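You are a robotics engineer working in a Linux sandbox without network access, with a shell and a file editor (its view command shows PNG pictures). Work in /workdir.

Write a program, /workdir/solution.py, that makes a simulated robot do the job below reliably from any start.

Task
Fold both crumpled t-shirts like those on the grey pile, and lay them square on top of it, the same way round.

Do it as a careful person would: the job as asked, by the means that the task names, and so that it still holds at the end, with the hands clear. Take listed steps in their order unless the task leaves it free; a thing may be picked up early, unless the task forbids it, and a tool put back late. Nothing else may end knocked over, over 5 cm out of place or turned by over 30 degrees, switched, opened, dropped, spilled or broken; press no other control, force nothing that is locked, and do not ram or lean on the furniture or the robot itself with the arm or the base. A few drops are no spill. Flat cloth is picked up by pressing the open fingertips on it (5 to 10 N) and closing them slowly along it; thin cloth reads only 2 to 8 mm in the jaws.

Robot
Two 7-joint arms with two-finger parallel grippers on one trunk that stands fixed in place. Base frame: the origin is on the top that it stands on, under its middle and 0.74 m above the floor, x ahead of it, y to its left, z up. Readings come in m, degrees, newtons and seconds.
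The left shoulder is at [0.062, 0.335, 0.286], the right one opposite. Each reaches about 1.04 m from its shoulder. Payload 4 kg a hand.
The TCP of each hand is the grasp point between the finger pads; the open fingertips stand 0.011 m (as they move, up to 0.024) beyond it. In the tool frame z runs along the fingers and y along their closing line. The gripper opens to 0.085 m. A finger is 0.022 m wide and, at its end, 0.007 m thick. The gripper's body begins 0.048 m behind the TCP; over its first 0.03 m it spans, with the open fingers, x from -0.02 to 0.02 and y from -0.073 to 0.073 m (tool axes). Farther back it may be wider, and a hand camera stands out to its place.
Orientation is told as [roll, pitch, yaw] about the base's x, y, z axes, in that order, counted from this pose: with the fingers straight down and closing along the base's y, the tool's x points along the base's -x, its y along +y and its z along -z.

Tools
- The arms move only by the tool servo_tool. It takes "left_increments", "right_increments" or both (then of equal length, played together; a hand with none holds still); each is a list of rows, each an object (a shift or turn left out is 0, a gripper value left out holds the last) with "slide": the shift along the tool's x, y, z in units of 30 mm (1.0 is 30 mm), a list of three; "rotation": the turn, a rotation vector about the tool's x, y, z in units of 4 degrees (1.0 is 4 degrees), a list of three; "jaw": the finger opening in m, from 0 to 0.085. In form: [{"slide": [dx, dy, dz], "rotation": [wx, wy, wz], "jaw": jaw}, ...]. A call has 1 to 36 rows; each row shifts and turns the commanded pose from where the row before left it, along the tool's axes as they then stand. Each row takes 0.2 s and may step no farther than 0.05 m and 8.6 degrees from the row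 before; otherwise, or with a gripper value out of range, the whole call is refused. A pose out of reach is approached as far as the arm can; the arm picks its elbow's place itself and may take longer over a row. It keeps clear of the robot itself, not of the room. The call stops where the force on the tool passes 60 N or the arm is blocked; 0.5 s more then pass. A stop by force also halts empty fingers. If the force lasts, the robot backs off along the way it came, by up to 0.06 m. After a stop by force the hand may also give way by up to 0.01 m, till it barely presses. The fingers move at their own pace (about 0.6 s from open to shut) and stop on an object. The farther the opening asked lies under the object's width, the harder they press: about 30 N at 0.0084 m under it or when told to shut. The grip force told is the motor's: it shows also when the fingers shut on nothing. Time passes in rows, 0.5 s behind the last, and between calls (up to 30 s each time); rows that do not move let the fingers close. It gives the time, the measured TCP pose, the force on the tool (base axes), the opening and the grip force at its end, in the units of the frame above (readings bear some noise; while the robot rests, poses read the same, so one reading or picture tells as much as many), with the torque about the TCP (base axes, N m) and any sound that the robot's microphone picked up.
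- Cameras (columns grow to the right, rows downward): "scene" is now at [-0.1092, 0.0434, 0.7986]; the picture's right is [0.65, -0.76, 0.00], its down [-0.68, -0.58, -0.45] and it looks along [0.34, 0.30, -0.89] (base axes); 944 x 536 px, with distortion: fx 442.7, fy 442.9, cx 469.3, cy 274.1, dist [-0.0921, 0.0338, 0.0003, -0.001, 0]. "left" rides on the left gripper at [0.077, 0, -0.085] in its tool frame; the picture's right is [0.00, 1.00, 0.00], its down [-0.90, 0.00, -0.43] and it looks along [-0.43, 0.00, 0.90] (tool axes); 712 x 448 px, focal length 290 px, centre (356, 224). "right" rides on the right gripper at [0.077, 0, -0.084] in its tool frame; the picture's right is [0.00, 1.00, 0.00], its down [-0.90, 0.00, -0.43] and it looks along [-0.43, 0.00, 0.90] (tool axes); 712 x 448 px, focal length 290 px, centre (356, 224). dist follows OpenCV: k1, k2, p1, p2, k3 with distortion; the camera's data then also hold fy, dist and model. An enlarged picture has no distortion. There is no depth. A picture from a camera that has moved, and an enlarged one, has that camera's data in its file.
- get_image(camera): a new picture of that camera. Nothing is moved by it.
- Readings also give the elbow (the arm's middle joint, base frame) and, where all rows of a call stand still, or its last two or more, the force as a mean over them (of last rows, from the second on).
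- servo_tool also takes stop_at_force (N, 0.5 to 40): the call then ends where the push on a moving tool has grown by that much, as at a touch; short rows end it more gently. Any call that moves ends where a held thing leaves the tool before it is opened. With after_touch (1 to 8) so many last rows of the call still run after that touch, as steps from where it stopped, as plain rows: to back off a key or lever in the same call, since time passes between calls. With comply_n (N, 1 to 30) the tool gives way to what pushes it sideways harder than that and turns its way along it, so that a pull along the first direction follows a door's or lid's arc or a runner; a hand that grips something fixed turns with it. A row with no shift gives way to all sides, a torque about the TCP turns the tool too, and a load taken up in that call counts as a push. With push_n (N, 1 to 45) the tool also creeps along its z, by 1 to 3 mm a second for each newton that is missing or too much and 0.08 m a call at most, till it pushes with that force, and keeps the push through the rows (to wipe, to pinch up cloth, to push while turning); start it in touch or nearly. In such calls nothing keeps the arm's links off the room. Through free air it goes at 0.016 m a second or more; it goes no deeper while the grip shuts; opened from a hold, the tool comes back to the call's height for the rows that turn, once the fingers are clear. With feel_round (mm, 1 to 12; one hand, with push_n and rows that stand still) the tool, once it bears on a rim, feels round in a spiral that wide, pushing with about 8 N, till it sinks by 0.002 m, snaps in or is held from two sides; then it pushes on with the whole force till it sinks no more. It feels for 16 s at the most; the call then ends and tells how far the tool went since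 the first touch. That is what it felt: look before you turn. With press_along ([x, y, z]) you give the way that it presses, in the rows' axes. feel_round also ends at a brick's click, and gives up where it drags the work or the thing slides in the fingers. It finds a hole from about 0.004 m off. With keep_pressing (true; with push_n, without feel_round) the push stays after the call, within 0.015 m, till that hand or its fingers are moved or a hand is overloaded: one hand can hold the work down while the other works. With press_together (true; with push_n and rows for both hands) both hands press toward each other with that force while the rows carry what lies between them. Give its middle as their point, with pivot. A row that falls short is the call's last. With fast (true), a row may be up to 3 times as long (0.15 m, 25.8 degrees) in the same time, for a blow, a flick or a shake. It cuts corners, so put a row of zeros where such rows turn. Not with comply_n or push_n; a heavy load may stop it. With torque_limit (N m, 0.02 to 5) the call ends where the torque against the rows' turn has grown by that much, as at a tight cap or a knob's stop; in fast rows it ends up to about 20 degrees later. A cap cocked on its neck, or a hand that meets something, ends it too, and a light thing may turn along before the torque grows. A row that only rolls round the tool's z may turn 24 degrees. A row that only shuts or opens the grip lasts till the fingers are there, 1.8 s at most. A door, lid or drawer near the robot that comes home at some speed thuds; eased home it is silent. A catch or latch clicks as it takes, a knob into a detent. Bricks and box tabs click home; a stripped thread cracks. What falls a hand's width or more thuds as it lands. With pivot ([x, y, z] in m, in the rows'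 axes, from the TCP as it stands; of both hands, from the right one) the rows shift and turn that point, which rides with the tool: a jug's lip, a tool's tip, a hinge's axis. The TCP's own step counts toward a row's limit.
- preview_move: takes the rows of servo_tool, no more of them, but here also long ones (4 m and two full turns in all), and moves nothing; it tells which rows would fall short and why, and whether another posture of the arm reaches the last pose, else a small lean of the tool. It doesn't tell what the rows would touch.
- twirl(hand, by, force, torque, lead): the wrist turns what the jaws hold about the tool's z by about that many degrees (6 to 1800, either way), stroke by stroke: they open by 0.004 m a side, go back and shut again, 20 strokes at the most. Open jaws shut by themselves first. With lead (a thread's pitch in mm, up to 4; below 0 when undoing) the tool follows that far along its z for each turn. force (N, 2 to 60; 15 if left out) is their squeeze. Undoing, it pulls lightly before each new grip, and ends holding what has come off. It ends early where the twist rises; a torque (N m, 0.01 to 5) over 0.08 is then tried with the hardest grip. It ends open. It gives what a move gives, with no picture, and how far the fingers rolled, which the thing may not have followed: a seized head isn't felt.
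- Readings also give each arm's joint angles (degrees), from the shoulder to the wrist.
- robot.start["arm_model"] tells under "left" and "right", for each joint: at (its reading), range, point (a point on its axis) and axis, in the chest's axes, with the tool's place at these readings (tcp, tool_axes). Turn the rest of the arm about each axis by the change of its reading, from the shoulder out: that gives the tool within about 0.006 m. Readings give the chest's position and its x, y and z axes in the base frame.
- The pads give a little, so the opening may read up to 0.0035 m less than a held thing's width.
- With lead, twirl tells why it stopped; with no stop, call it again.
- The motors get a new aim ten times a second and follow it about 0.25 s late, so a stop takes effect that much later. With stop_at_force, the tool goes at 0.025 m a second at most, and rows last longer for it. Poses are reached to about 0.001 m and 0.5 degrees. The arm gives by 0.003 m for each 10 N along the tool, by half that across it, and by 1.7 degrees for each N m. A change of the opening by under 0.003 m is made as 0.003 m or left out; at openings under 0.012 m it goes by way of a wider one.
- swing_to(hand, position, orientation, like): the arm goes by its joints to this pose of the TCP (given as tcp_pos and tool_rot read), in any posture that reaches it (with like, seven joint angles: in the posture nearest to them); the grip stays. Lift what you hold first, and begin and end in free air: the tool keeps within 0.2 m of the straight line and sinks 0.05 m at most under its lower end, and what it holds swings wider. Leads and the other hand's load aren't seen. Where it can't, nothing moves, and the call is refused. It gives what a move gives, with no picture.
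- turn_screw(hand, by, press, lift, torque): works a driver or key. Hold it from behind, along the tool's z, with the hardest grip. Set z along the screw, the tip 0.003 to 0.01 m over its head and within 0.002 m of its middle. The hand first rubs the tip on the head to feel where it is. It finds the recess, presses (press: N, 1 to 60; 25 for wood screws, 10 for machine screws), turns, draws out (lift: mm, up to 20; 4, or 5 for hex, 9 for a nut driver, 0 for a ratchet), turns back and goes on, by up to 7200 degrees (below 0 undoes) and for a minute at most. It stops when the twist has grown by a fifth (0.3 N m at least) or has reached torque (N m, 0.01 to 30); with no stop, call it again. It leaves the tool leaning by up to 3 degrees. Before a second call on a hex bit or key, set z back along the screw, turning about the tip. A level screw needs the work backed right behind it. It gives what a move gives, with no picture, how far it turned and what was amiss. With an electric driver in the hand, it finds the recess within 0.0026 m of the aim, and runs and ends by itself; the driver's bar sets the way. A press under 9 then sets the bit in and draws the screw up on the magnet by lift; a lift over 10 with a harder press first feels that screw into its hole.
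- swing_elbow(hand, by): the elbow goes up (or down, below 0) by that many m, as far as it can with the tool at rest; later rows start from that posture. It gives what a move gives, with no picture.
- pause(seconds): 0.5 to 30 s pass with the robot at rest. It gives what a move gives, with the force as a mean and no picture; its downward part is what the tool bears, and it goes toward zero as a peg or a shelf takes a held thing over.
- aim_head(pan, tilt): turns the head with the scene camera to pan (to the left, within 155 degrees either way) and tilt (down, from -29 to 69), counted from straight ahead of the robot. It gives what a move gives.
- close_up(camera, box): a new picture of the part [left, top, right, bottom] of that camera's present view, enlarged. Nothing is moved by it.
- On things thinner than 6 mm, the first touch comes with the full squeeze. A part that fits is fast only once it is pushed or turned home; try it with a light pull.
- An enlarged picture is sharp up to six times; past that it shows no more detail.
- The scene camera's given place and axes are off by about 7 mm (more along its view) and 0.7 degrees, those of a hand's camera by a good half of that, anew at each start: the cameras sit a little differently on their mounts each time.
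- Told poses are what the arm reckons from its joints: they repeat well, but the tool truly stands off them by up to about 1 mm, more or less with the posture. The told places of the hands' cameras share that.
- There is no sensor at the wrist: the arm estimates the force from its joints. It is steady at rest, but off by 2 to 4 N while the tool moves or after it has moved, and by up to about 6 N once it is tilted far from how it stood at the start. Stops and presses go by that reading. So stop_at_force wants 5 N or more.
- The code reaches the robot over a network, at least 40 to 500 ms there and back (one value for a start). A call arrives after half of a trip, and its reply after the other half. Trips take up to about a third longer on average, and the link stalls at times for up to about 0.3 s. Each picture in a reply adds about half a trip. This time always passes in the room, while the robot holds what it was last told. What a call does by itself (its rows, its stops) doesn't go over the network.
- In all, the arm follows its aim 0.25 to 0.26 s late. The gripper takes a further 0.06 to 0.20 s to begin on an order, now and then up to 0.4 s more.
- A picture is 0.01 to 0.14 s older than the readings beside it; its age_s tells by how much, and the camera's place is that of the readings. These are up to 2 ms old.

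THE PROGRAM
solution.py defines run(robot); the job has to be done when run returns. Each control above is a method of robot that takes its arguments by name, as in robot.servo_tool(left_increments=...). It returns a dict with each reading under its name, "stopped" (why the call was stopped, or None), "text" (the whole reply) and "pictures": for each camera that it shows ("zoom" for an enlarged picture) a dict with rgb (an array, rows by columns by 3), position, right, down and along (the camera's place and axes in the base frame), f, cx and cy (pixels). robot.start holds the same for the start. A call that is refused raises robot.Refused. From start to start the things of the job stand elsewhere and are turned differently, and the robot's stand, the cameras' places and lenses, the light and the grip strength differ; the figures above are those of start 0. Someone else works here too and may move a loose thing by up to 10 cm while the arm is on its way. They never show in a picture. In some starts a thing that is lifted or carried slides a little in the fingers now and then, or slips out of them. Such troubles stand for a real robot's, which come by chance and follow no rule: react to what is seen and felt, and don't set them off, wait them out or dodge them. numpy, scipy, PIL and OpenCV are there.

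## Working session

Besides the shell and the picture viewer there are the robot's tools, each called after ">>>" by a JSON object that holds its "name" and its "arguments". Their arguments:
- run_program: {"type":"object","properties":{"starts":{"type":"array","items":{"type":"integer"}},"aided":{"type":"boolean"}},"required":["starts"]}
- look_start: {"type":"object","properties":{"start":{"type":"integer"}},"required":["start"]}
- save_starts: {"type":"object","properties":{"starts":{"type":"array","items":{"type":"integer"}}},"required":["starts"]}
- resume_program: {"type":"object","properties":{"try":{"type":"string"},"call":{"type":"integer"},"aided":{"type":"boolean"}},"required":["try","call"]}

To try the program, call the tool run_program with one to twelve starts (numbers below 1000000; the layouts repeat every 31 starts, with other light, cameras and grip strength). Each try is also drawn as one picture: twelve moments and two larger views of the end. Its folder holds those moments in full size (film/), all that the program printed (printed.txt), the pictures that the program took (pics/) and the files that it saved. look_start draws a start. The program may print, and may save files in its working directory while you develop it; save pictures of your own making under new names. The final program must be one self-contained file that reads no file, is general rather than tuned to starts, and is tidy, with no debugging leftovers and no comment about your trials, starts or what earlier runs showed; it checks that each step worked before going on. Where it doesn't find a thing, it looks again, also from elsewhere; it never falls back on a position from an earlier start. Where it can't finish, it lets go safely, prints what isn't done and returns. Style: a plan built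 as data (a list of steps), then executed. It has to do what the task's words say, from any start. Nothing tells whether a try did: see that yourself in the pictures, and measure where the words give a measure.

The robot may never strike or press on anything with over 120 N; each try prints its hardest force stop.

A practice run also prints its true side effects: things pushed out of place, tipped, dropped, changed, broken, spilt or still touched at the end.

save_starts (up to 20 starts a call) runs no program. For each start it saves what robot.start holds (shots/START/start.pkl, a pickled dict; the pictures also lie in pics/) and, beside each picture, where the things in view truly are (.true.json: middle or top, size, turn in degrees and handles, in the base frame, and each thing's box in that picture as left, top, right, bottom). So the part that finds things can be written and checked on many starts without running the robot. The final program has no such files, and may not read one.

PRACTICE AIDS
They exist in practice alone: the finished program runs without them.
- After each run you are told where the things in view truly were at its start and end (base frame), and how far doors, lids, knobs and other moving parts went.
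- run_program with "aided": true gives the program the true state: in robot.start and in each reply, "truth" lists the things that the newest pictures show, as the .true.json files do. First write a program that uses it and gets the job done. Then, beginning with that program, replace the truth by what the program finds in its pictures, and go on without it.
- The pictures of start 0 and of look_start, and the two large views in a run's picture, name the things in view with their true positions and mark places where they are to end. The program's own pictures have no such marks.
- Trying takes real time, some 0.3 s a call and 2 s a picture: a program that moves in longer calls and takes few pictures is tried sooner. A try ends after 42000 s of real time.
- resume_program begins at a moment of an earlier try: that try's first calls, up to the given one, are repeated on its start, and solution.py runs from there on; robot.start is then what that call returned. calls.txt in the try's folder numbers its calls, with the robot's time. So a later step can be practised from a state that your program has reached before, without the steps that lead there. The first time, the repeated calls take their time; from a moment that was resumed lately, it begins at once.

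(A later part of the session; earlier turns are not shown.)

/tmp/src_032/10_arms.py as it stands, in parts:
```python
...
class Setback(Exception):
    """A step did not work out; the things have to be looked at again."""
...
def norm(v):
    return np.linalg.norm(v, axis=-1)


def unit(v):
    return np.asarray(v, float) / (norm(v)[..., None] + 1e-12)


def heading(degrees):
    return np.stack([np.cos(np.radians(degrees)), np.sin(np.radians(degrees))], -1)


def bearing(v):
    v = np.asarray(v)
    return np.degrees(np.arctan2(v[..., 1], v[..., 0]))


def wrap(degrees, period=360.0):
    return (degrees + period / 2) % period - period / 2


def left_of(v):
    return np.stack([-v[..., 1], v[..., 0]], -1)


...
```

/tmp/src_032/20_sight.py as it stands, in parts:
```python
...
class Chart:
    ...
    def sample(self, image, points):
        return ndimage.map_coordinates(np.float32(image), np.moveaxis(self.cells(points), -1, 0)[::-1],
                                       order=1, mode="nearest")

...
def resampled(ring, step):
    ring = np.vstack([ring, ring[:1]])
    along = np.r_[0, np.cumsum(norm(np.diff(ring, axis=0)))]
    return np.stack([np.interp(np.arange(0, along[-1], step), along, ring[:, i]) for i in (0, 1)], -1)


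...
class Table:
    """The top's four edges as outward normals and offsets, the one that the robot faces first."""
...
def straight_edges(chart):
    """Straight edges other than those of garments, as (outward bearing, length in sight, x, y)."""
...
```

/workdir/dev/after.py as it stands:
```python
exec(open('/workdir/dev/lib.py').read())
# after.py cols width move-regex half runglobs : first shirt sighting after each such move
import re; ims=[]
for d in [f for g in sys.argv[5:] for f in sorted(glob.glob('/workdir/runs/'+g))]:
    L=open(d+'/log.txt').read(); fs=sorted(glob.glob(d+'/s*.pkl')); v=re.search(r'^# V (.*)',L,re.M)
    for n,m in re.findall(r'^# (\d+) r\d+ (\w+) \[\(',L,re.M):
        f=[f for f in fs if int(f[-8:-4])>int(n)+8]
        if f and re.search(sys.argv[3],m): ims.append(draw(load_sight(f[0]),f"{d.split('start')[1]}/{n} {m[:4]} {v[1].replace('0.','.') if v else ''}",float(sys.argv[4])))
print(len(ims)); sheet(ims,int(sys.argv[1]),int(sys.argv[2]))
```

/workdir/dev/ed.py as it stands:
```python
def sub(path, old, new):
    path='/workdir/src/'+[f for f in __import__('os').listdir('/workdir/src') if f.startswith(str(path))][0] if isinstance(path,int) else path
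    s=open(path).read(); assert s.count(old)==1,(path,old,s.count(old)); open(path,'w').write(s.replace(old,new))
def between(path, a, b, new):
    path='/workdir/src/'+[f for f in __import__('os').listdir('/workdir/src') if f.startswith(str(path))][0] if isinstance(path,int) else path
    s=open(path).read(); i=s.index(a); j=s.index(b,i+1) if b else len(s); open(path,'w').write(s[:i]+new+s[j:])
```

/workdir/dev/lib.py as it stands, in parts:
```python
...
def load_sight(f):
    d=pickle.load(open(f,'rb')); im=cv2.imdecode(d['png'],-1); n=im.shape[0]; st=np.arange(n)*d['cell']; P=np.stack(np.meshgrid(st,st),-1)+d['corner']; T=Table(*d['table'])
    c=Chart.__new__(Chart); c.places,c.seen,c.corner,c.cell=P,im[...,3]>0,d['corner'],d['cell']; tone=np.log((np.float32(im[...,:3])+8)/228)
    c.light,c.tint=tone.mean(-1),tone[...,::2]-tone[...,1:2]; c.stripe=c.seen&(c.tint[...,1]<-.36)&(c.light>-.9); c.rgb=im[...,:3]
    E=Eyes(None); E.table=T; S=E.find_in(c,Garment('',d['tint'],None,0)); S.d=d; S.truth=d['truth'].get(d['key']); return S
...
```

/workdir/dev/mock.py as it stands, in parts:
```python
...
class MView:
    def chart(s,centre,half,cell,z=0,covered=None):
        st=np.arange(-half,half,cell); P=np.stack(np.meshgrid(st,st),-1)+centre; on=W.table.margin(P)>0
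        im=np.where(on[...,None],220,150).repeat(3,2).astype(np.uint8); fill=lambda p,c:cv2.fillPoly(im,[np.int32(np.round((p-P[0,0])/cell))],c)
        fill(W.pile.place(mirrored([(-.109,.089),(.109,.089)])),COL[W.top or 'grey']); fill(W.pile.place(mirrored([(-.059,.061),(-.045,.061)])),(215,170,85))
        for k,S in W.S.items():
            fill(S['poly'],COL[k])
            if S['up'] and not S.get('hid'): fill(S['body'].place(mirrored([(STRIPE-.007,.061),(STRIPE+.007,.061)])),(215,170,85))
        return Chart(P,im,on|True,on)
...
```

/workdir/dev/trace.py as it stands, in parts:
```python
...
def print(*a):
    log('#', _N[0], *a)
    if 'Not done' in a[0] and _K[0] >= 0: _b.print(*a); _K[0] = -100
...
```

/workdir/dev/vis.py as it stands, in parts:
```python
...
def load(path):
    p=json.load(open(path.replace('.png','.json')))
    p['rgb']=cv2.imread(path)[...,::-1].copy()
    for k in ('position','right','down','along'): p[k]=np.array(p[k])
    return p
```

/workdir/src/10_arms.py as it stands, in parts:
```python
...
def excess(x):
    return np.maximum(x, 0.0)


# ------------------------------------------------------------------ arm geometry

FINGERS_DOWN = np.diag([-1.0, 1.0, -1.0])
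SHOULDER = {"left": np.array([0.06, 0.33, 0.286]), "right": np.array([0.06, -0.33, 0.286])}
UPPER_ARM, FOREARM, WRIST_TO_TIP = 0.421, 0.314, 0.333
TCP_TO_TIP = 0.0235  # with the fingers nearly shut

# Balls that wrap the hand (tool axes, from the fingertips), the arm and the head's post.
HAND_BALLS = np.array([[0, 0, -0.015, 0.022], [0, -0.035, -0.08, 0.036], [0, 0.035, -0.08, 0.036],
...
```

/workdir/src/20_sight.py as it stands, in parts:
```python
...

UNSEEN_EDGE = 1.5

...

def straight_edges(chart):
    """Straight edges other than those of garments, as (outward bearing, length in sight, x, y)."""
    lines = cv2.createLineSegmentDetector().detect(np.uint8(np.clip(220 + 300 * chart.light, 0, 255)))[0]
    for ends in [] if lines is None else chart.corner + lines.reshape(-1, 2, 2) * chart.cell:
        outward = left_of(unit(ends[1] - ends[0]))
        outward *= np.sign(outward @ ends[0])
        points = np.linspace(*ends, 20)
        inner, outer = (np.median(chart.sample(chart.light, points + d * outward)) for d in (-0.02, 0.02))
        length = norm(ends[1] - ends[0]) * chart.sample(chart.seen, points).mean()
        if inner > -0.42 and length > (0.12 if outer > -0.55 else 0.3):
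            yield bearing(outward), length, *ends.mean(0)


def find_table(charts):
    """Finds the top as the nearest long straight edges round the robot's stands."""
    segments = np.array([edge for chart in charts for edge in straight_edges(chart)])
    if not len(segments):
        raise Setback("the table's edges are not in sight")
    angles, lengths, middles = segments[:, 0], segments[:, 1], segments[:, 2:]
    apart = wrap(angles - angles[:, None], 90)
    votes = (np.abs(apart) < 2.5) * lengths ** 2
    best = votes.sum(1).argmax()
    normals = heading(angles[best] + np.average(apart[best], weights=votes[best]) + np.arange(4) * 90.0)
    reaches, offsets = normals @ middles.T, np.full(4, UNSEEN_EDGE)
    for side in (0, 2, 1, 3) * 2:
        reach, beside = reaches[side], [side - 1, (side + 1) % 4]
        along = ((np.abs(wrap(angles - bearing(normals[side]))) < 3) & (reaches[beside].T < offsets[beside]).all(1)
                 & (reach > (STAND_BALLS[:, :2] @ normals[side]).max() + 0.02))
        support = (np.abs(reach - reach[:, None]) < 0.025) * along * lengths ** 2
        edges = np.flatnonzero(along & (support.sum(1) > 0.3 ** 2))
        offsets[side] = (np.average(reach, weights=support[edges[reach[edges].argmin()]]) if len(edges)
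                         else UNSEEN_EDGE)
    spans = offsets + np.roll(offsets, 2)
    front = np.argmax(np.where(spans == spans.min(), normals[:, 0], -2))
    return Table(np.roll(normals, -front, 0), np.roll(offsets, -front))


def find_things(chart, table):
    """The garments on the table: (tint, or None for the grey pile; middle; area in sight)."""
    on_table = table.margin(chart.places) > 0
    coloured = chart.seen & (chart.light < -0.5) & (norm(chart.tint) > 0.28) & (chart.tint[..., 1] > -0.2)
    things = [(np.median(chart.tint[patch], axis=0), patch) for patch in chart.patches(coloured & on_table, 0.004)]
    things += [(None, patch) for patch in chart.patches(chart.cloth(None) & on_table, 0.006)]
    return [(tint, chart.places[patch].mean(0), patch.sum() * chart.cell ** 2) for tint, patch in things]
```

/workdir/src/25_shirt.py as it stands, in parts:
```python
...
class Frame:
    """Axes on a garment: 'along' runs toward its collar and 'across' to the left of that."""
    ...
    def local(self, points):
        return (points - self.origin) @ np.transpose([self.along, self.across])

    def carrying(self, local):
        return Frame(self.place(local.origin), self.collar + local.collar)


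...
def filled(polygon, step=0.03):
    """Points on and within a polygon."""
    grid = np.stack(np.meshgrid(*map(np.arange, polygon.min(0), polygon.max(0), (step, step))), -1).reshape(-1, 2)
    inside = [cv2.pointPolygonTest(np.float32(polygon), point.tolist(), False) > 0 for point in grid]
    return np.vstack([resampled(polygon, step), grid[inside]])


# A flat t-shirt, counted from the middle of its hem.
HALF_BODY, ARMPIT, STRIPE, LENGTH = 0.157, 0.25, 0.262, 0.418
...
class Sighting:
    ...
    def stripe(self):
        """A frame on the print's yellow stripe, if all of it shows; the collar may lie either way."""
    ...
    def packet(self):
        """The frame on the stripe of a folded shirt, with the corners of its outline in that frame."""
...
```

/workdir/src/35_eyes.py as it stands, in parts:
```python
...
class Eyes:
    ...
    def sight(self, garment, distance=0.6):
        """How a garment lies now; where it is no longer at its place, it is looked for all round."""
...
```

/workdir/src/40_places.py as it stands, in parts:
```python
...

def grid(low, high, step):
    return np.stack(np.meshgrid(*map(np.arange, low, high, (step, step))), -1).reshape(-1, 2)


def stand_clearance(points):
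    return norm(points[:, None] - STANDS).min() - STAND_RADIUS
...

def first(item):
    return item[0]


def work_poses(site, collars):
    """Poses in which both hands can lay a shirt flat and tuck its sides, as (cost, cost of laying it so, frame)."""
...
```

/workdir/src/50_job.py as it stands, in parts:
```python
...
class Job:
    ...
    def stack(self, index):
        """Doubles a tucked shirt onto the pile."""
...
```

View /workdir/dev/a.png

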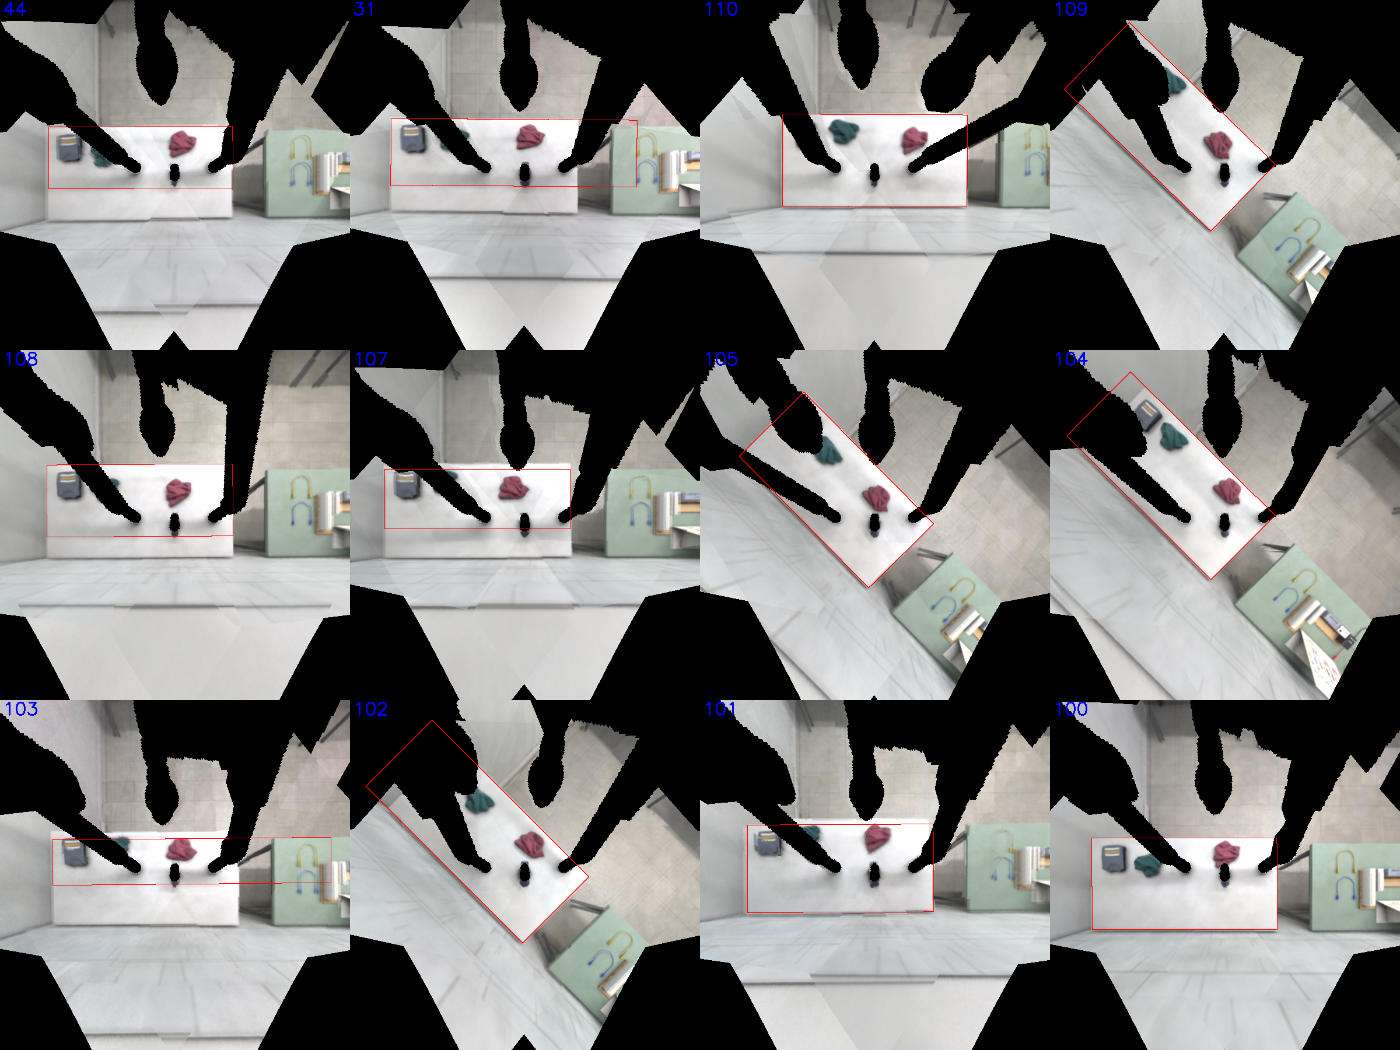

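```bash
cd /workdir && export OMP_NUM_THREADS=1 && python3 - <<'EOF'
exec(open('dev/ed.py').read())
between(20, 'def straight_edges', 'def find_things', '''def straight_edges(chart):
    """Sharp straight edges where the bare top ends, as (outward bearing, length in sight, x, y)."""
    lines = cv2.createLineSegmentDetector().detect(np.uint8(np.clip(220 + 300 * chart.light, 0, 255)))[0]
    for ends in [] if lines is None else chart.corner + lines.reshape(-1, 2, 2) * chart.cell:
        if norm(ends[1] - ends[0]) > 0.1:
            outward = left_of(unit(ends[1] - ends[0]))
            outward *= np.sign(outward @ ends[0])
            inside, outside = (np.linspace(*ends, 40) + side * 0.008 * outward for side in (-1, 1))
            inner, outer = chart.sample(chart.light, [inside, outside])
            sharp = (inner > -0.42) & (inner - outer > 0.06) & (chart.sample(chart.seen, outside) > 0.5)
            if (length := norm(ends[1] - ends[0]) * sharp.mean()) > 0.1:
                yield bearing(outward), length, *ends.mean(0)


def find_table(charts):
    """Fits the top's rectangle round the robot to the straight edges in sight."""
    segments = np.array([edge for chart in charts for edge in straight_edges(chart)]).reshape(-1, 4)
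    if len(segments) < 3:
        raise Setback("the table's edges are not in sight")
    angles, lengths, middles = segments[:, 0], segments[:, 1], segments[:, 2:]
    apart = wrap(angles - angles[:, None], 90)
    votes = (np.abs(apart) < 2.5) * lengths ** 2
    best = votes.sum(1).argmax()
    square = angles[best] + np.average(apart[best], weights=votes[best])
    near = grid((0.1, 0.1), TABLE_SIZE - 0.1, 0.005)
    offsets, fits = np.c_[near, TABLE_SIZE - near], []
    for front in wrap(np.array([square, square + 90]), 180):
        normals = heading(front + np.arange(4) * 90)
        sides = (heading(angles) @ normals.T).argmax(1)
        support = np.zeros(offsets.shape)
        for side, length, reaches in zip(sides, lengths * (votes[best] > 0), middles @ normals.T):
            support[:, side] += (length * np.exp(-((reaches[side] - offsets[:, side]) / 0.025) ** 2)
                                 * (reaches < offsets + 0.04).all(1))
        scores = np.sqrt(support).sum(1)
        fits.append((scores.max(), Table(normals, offsets[scores.argmax()].copy())))
    return max(fits, key=first)[1]


''')
sub(20,'UNSEEN_EDGE = 1.5','TABLE_SIZE = np.array([0.8, 1.6])')
sub(40,'''def grid(low, high, step):
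    return np.stack(np.meshgrid(*map(np.arange, low, high, (step, step))), -1).reshape(-1, 2)


''','')
sub(40,'''def first(item):
    return item[0]


''','')
sub(10,'''    return np.maximum(x, 0.0)

''','''    return np.maximum(x, 0.0)


def grid(low, high, step):
    return np.stack(np.meshgrid(*map(np.arange, low, high, (step, step))), -1).reshape(-1, 2)


def first(item):
    return item[0]

''')
between(25,'    grid = np.stack','# A flat t-shirt','''    points = grid(polygon.min(0), polygon.max(0), step)
    inside = [cv2.pointPolygonTest(np.float32(polygon), point.tolist(), False) > 0 for point in points]
    return np.vstack([resampled(polygon, step), points[inside]])


''')
EOF
python3 dev/t20.py
```

```text
44 0.2 [ 1  1 -1 -1] | 31 -0.4 [ 2  1 -2 -1] | 110 -0.3 [ 1  1 -1 -1] | 109 0.9 [ 1  0 -1  0] | 108 0.3 [ 1  1 -1 -1] | 107 -0.2 [ 1  1 -1 -1] | 105 -0.5 [ 1  1 -1 -1] | 104 0.1 [ 1  0 -1  0] | 103 0.5 [ 1  1 -1 -1] | 102 0.0 [ 1  1 -1 -1] | 101 0.2 [ 1  1 -1 -1] | 100 0.1 [ 1  1 -1 -1] | 59 0.3 [ 1  2 -1 -2] | 38 0.4 [ 1  3 -1 -3] | 37 -0.7 [ 1  1 -1 -1] | 32 -1.0 [ 1  0 -1  0] | 5 0.7 [ 2  1 -2 -1] | 67 0.0 [ 1  1 -1 -1] | 43 0.4 [ 1  1 -1 -1] | 36 0.0 [ 1  0 -1  0] | 26 0.2 [ 1  1 -1 -1] | 9 -0.5 [ 1  0 -1  0] | 7 -0.0 [ 1  2 -1 -2] | 6 0.4 [ 1  1 -1 -1] | 30 0.7 [ 1  3 -1 -3] | 28 1.0 [ 1  1 -1 -1] | 24 [0.465 0.855 0.335 0.745] | 23 -0.1 [ 1  1 -1 -1] | 19 -0.1 [ 1  1 -1 -1] | 13 -0.6 [ 0  2  0 -2] | 1 0.7 [ 1  1 -1 -1] | 0 -0.9 [ 1  1 -1 -1] | 0.31673526763916016
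```

```bash
cd /workdir && export OMP_NUM_THREADS=1 && python3 dev/after.py 7 230 . 0.33 035_start37
```

```text
53
```

View /workdir/dev/a.png

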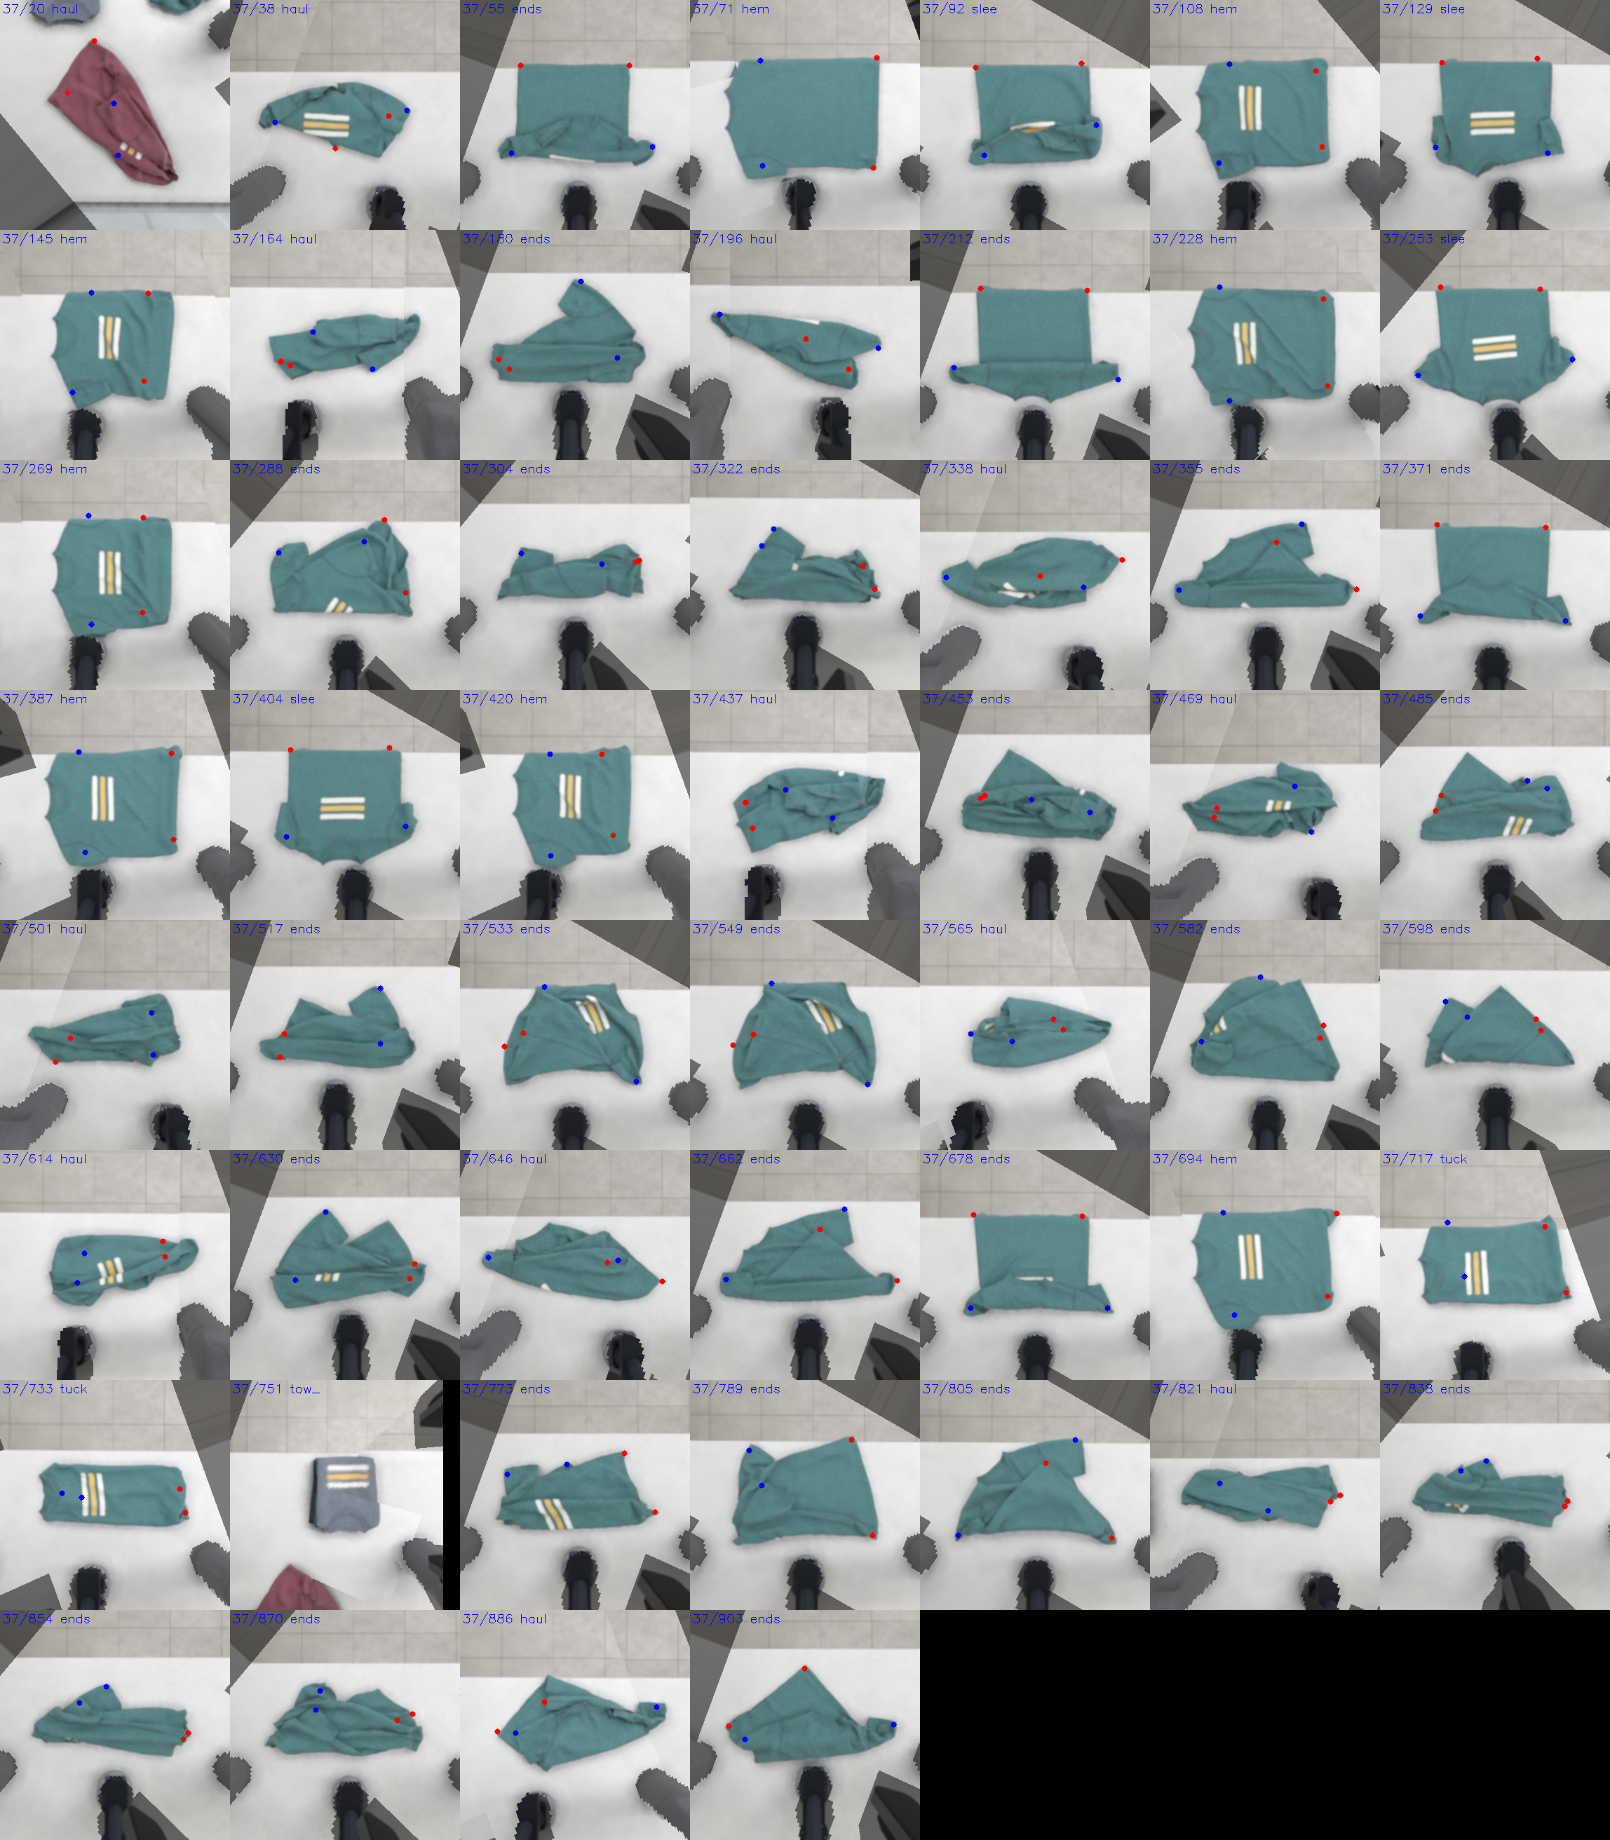

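```bash
cd /workdir && export OMP_NUM_THREADS=1 && cat dev/t6.py && python3 dev/t6.py '035*'
```

```text
exec(open('/workdir/dev/lib.py').read())
import re; ims=[]
I=lambda v:' '.join('%3d'%round(x) for x in v)
def slen(S):
    p=S.chart.places[S.chart.stripe&S.patch]; return np.sqrt(12*np.linalg.eigvalsh(np.cov(p.T))[1])*1000 if len(p)>9 else 0
for d in [f for g in sys.argv[1:] for f in sorted(glob.glob('/workdir/runs/'+g))]:
    L=open(d+'/log.txt').read(); fs=sorted(glob.glob(d+'/s*.pkl'))
    for m in re.finditer(r'^# (\d+) r\d+ stack \[\(',L,re.M):
      n=int(m[1]); v=re.findall(r'^# V (.*)',L[:m.start()],re.M)[-1:]
      for f in [f for f in fs if int(f[-8:-4])>n+8][:1]:
        S=load_sight(f); T=S.truth
        S0=next(s for s in (load_sight(g) for g in fs[::-1] if int(g[-8:-4])<=n) if s.d['key']==S.d['key']); B=S0.body(); lv=(.03,.1,.192,.262,.33,.36)
        if B is None or S.stripe() is None: print(d.split('start')[1],n,'?'); continue
        w0=(S0.half_widths(B,1,lv)+S0.half_widths(B,-1,lv))*1000
        F,lo,hi=S.packet(); o=F.local(S.outline)*1000; rect=cv2.minAreaRect(np.float32(o))[1]
        w=[np.ptp(o[np.abs(o[:,0]-a)<4,1]) if (np.abs(o[:,0]-a)<4).any() else 0 for a in(-40,0,40,80,110)]
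        s=f"{d.split('start')[1]:>3}/{n} {''.join(v)} strip {I(w0)} s{slen(S0):.0f} | pack {I(w)} s{slen(S):.0f} rect {I(sorted(rect))} fill {cv2.contourArea(np.float32(o))/np.prod(rect):.2f}"
        if T and 'fol' in S.d['truth']:
            G=S.d['truth'].get('top',S.d['truth']['fol']); P=Frame(np.array(G['centre'][:2]),G['yaw']+90); o=P.local(S.outline)*1000
            s+=f" x {I([o[:,0].min(),o[:,0].max()])} y {I([o[:,1].min(),o[:,1].max()])} a{wrap(F.collar-P.collar):.0f} z{T['top_z']*1000:.0f}"
        print(s); ims+=[draw(S0,s[:20],.25,False),draw(S,s[:20],.17,False)]
sheet(ims,8,230)
 32/143  strip 175 175 171 169 170 174 s106 | pack 176 185 197 205 202 s116 rect 207 227 fill 0.87 x -117 110 y -120  86 a1 z80
 32/284  strip 170 166 162 157 156 154 s118 | pack 160 174 187 198 197 s117 rect 201 209 fill 0.84 x -120  95 y -127  73 a-5 z107
 32/588  strip 173 172 164 163 163 164 s114 | pack 168 179 190 200 192 s122 rect 203 209 fill 0.85 x -122  88 y -126  76 a-4 z109
 32/850  strip 165 164 163 158 161 162 s108 | pack 165 171 177 187 187 s120 rect 188 221 fill 0.88 x -122 101 y -117  73 a-5 z104
 59/196  strip 179 169 161 155 161 163 s116 | pack 166 185 202 212 191 s125 rect 216 230 fill 0.83 x -104 128 y -116  99 a-0 z79
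 59/378  strip 175 177 175 171 174 173 s111 | pack 177 179 188 194 191 s119 rect 197 224 fill 0.88 x -106 122 y -97  99 a-1 z102
```

View /workdir/dev/a.png

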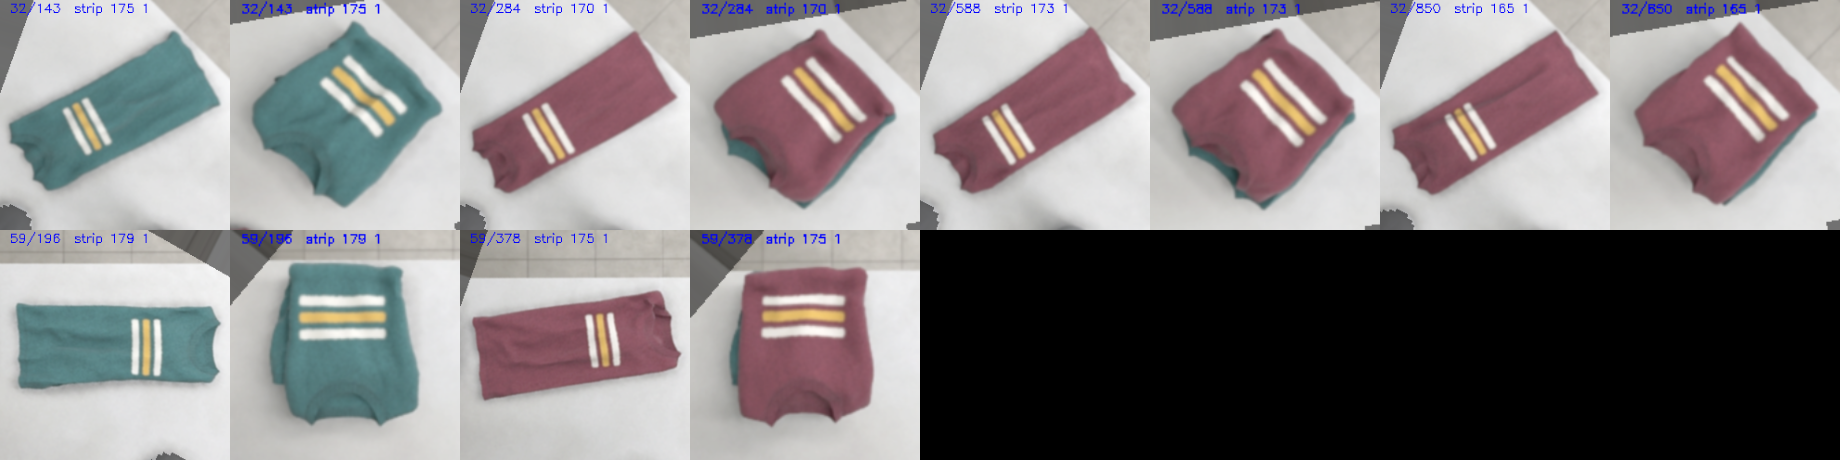

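```bash
cd /workdir && export OMP_NUM_THREADS=1 && cat > dev/t21.py <<'EOF'
exec(open('/workdir/dev/lib.py').read())
# pile estimate vs truth, and packets vs the estimate
I=lambda v:' '.join('%3d'%round(x*1000) for x in v)
for d in [f for g in sys.argv[1:] for f in sorted(glob.glob('/workdir/runs/'+g))]:
    U={}; out=[]
    for f in sorted(glob.glob(d+'/s*.pkl')):
        D=pickle.load(open(f,'rb'))
        if not (D['key']=='fol' or D['by'] in('find_pile','inspect')): continue
        S=load_sight(f); k=D['key']
        if S.stripe() is None: out.append(f'{f[-7:-4]} no stripe'); continue
        F,lo,hi=S.packet()
        if k=='fol' and k not in U: U[k]=Frame((lo+hi)/2,0); out.append(f'size {I(hi-lo)} u {I((lo+hi)/2)}')
        if D['by']=='inspect':
            o=P.local(S.outline); U[k]=Frame(F.local(P.origin),P.collar-F.collar); out.append(f'\n   {f[-7:-4]} {k} on est: x {I([o[:,0].min(),o[:,0].max()])} y {I([o[:,1].min(),o[:,1].max()])} stripe {I(P.local(F.origin))} a{wrap(F.collar-P.collar):.0f}'); continue
        P=F.carrying(U[k]); G=D['truth'].get('top')
        if G: T=Frame(np.array(G['centre'][:2]),G['yaw']+90); out.append(f'{f[-7:-4]}{k[0]} err {I(T.local(P.origin))} a{wrap(P.collar-T.collar):.0f}'+(f" low {I(T.local(np.array(D['truth']['fol']['centre'][:2])))}" if k=='fol' and 'fol' in D['truth'] and len(out)>1 else ''))
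    print(d.split('start')[1],' | '.join(out))
EOF
python3 dev/t21.py '036*' '035*'
```

```text
100 size 216 180 u  50  -5 | 017f err   2   1 a0
101 size 214 180 u  51  -5 | 017f err   1  -2 a1
102 size 216 178 u  51  -2 | 025f err  -2  -4 a1
103 size 215 180 u  51  -5 | 017f err   1  -6 a1
104 size 211 174 u  50  -2 | 017f err   6   2 a2
105 size 209 173 u  50  -2 | 025f err  -2   1 a1
107 size 214 177 u  51  -4 | 021f err  -3   3 a1
108 size 210 176 u  49  -5 | 019f err  -6  -2 a1
109 size 215 177 u  52  -1 | 027f err   2   6 a1
110 size 216 180 u  50  -3 | 023f err  -4  -5 a1
31 size 211 176 u  49  -5 | 023f err  -6  -2 a1
44 size 215 180 u  49  -5 | 017f err -10  -2 a1
31 size 211 178 u  49  -5 | 023f err  -6  -2 a1 | 319f err  -5  -2 a1 low  -1  -8
32 size 213 177 u  48  -4 | 017f err  -4  -4 a1 | 127f err  -4  -4 a1 low  -1  -8 | 137f err  -5  -5 a1 low  -2  -8 | 143f err  -4  -5 a1 low  -2  -8 | 
   160 tea on est: x -114 113 y -115  91 stripe -39  -5 a1 | 278t err  -3  -5 a0 | 284t err  -3  -5 a0 | 
   301 red on est: x -117  98 y -122  78 stripe -46  -8 a-5 | 
   319 tea on est: x -117 112 y -116  92 stripe -42  -7 a1 | 582t err  -3  -5 a0 | 588t err  -3  -5 a0 | 
   605 red on est: x -119  91 y -121  81 stripe -43  -7 a-4 | 
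   636 tea on est: x -118 110 y -116  92 stripe -43  -7 a1 | 844t err  -3  -5 a0 | 850t err  -3  -5 a0 | 
   867 red on est: x -119 104 y -112  78 stripe -46  -7 a-5 | 869r err  -3  -5 a0 | 877r err  -4 -10 a1
37 size 218 183 u  50  -5 | 018f err  -9  -3 a1 | 751f err  -9  -5 a1 low  -1  -8 | 763f err  -8  -2 a0 low  -1  -9 | 767f err  -8  -5 a0 low  -1  -9
38 size 211 180 u  48  -7 | 017f err  -5  -7 a1
44 size 215 181 u  49  -4 | 017f err -10  -2 a1 | 051f err -10  -1 a1 low  -1  -8
59 size 215 178 u  50  -4 | 018f err   2  -1 a1 | 182f err   3  -1 a1 low  -1  -8 | 192f err   3  -2 a1 low  -1  -8 | 196f err   2  -2 a1 low  -1  -8 | 
   213 tea on est: x -113 122 y -115 100 stripe -34  -9 a-2 | 374t err   8   0 a1 | 378t err   8   0 a1 | 
   395 red on est: x -113 113 y -98  98 stripe -44   0 a-2 | 397r err   8   0 a1 | 405r err  12  -1 a2 | 412r err  10   0 a1
```

```bash
cd /workdir && grep -h -B2 -A2 REFUSED runs/035_start59/log.txt | head -12 | cut -c1-330; grep -h REFUSED runs/035_start3[278]/log.txt | cut -c1-330; grep -A12 "^# 257 " runs/035_start38/log.txt | cut -c1-250
```

```text
[92] swing_t r3/1335 t356.3  l0: [0.5  0.33 0.3 ] F[ 1 -1  0] w0.0852 q[ 0 18  1 82  0 80  1]
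[93] servo_t r1/1336 t358.0  l1: [0.5  0.33 0.3 ] F[ 1 -1  0] w0.0452 q[ 0 18  1 82  0 80  1] r1: [ 0.5   -0.33   0.299] F[1 0 0] w0.0449 q[ 1 18  1 82  0 80  1]
#  REFUSED swing_to it found no way there; nothing moved {'position': array([ 0.49, -0.26,  0.18]), 'like': array([53.69, 56.56,  0.  , 39.75, -0.95, 71.07,  9.67])}
# 94 Setback in 'spread the first shirt': the arms find no way to make the move
[95] servo_t r1/1337 t359.7  l1: [0.5  0.33 0.3 ] F[ 1 -1  0] w0.0452 q[ 0 18  1 82  0 80  1] r1: [ 0.5   -0.33   0.299] F[1 0 0] w0.0449 q[ 1 18  1 82  0 80  1]
--
[99] swing_t r3/1346 t371.2  l0: [0.5  0.33 0.3 ] F[1 0 2] w0.0852 q[ 0 18  0 82  0 80  0]
[100] servo_t r1/1346 t372.9  l1: [0.5  0.33 0.3 ] F[1 0 2] w0.0452 q[ 0 18  0 82  0 80  0] r1: [ 0.5   -0.33   0.299] F[1 0 0] w0.0449 q[ 1 18  1 82  0 80  1]
#  REFUSED swing_to it found no way there; nothing moved {'position': array([ 0.49, -0.26,  0.18]), 'like': array([53.7 , 56.58,  0.  , 39.75, -0.9 , 70.99,  9.17])}
# 101 Setback in 'spread the first shirt': the arms find no way to make the move
[102] servo_t r1/1347 t374.5  l1: [0.5  0.33 0.3 ] F[1 0 2] w0.0452 q[ 0 18  0 82  0 80  0] r1: [ 0.5   -0.33   0.299] F[1 0 0] w0.0449 q[ 1 18  1 82  0 80  1]
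--
#  REFUSED swing_to it found no way there; nothing moved {'position': array([0.39, 0.31, 0.18]), 'like': array([59.46, 56.6 ,  0.  , 39.52, -6.76, 73.91, 61.85])}
#  REFUSED swing_to it found no way there; nothing moved {'position': array([0.39, 0.31, 0.18]), 'like': array([59.42, 56.46,  0.  , 39.85, -6.85, 73.6 , 61.93])}
#  REFUSED swing_to it found no way there; nothing moved {'position': array([0.07, 0.88, 0.61]), 'like': array([-92.34,  17.91,   0.  ,  36.78,  -6.26,  93.05, 129.72])}
#  REFUSED swing_to it found no way there; nothing moved {'position': array([ 0.5 , -0.33,  0.32]), 'like': array([ 0.  , 18.06,  0.  , 81.7 ,  0.  , 80.24,  0.  ])}
#  REFUSED swing_to it found no way there; nothing moved {'position': array([ 0.22, -0.09,  0.5 ]), 'like': array([ 68.21,  13.42,   0.  ,  55.7 ,  -0.33, 100.48,   1.7 ])}
#  REFUSED swing_to it found no way there; nothing moved {'position': array([ 0.22, -0.09,  0.5 ]), 'like': array([ 68.21,  13.42,   0.  ,  55.7 ,  -0.33, 100.48,   1.7 ])}
#  REFUSED swing_to it found no way there; nothing moved {'position': array([ 0.5 , -0.33,  0.32]), 'like': array([ 0.  , 18.06,  0.  , 81.7 ,  0.  , 80.24,  0.  ])}
#  REFUSED swing_to it found no way there; nothing moved {'position': array([ 0.22, -0.09,  0.5 ]), 'like': array([ 68.21,  13.42,   0.  ,  55.7 ,  -0.33, 100.48,   1.7 ])}
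#  REFUSED swing_to it found no way there; nothing moved {'position': array([ 0.22, -0.09,  0.5 ]), 'like': array([ 68.21,  13.42,   0.  ,  55.7 ,  -0.33, 100.48,   1.7 ])}
#  REFUSED swing_to it found no way there; nothing moved {'position': array([-0.44,  0.54,  0.61]), 'like': array([-150.9 ,   16.51,    0.  ,   38.59,   10.45,   92.19,  -73.27])}
# 257 r4218 haul [('l', 5.2, 0.2), ('l', 5.2, 0.2)]
[258] swing_t r3/4221 t880.7  r0: [ 0.5  -0.33  0.3 ] F[-1  1 -2] w0.0852 q[ 1 18  1 82  0 80  0]
[259] servo_t r0/4221 t881.8  l1: [0.5  0.33 0.3 ] F[ 1  2 -1] w0.0352 q[ 0 18  0 82  0 80  0]
[260] swing_t r2/4223 t886.4  l0: [0.215 0.013 0.159] F[ 3  2 -1] w0.0352 q[ 62  15  -2 114   0  51 -74]
[261] preview r0/4224 tNone 
[262] get_ima r1/4224 tNone 
[263] servo_t r1/4225 t888.6  l4: [0.215 0.013 0.028] F[0 1 0] w0.0352 q[ 64  31   0 123  -1  26 -73]
[264] servo_t r50/4275 t897.6 stopped in row 14 (left hand): the held thing left the tool; the commanded pose is now the measured one l14: [0.215 0.013 0.024] F[ 1  0 -2] w0.0 q[ 64  32   1 124  -1  25 -73]
# 264 Setback in 'spread the first shirt': stopped in row 14 (left hand): the held thing left the tool; the commanded pose is now the measured one
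[265] servo_t r3/4278 t898.9  l1: [0.215 0.013 0.024] F[ 1  0 -2] w0.026 q[ 64  32   1 123  -1  25 -73]
[266] servo_t r1/4278 t900.5  l4: [0.215 0.013 0.16 ] F[ 0  0 -1] w0.026 q[ 64  15   1 114  -1  51 -74] r4: [ 0.5  -0.33  0.3 ] F[-1  1 -1] w0.0852 q[ 1 18  1 82  0 80  0]
[267] swing_t r2/4281 t905.1  l0: [0.5  0.33 0.3 ] F[2 0 1] w0.026 q[ 0 18  0 82  0 80  0]
[268] swing_t r2/4283 t909.2  r0: [0.171 0.09  0.48 ] F[-1 -2 -1] w0.0852 q[ 73  11  -4  59   2 100  -6]
```

```bash
cd /workdir && export OMP_NUM_THREADS=1 && python3 dev/after.py 9 190 . 0.33 035_start38
```

```text
46
```

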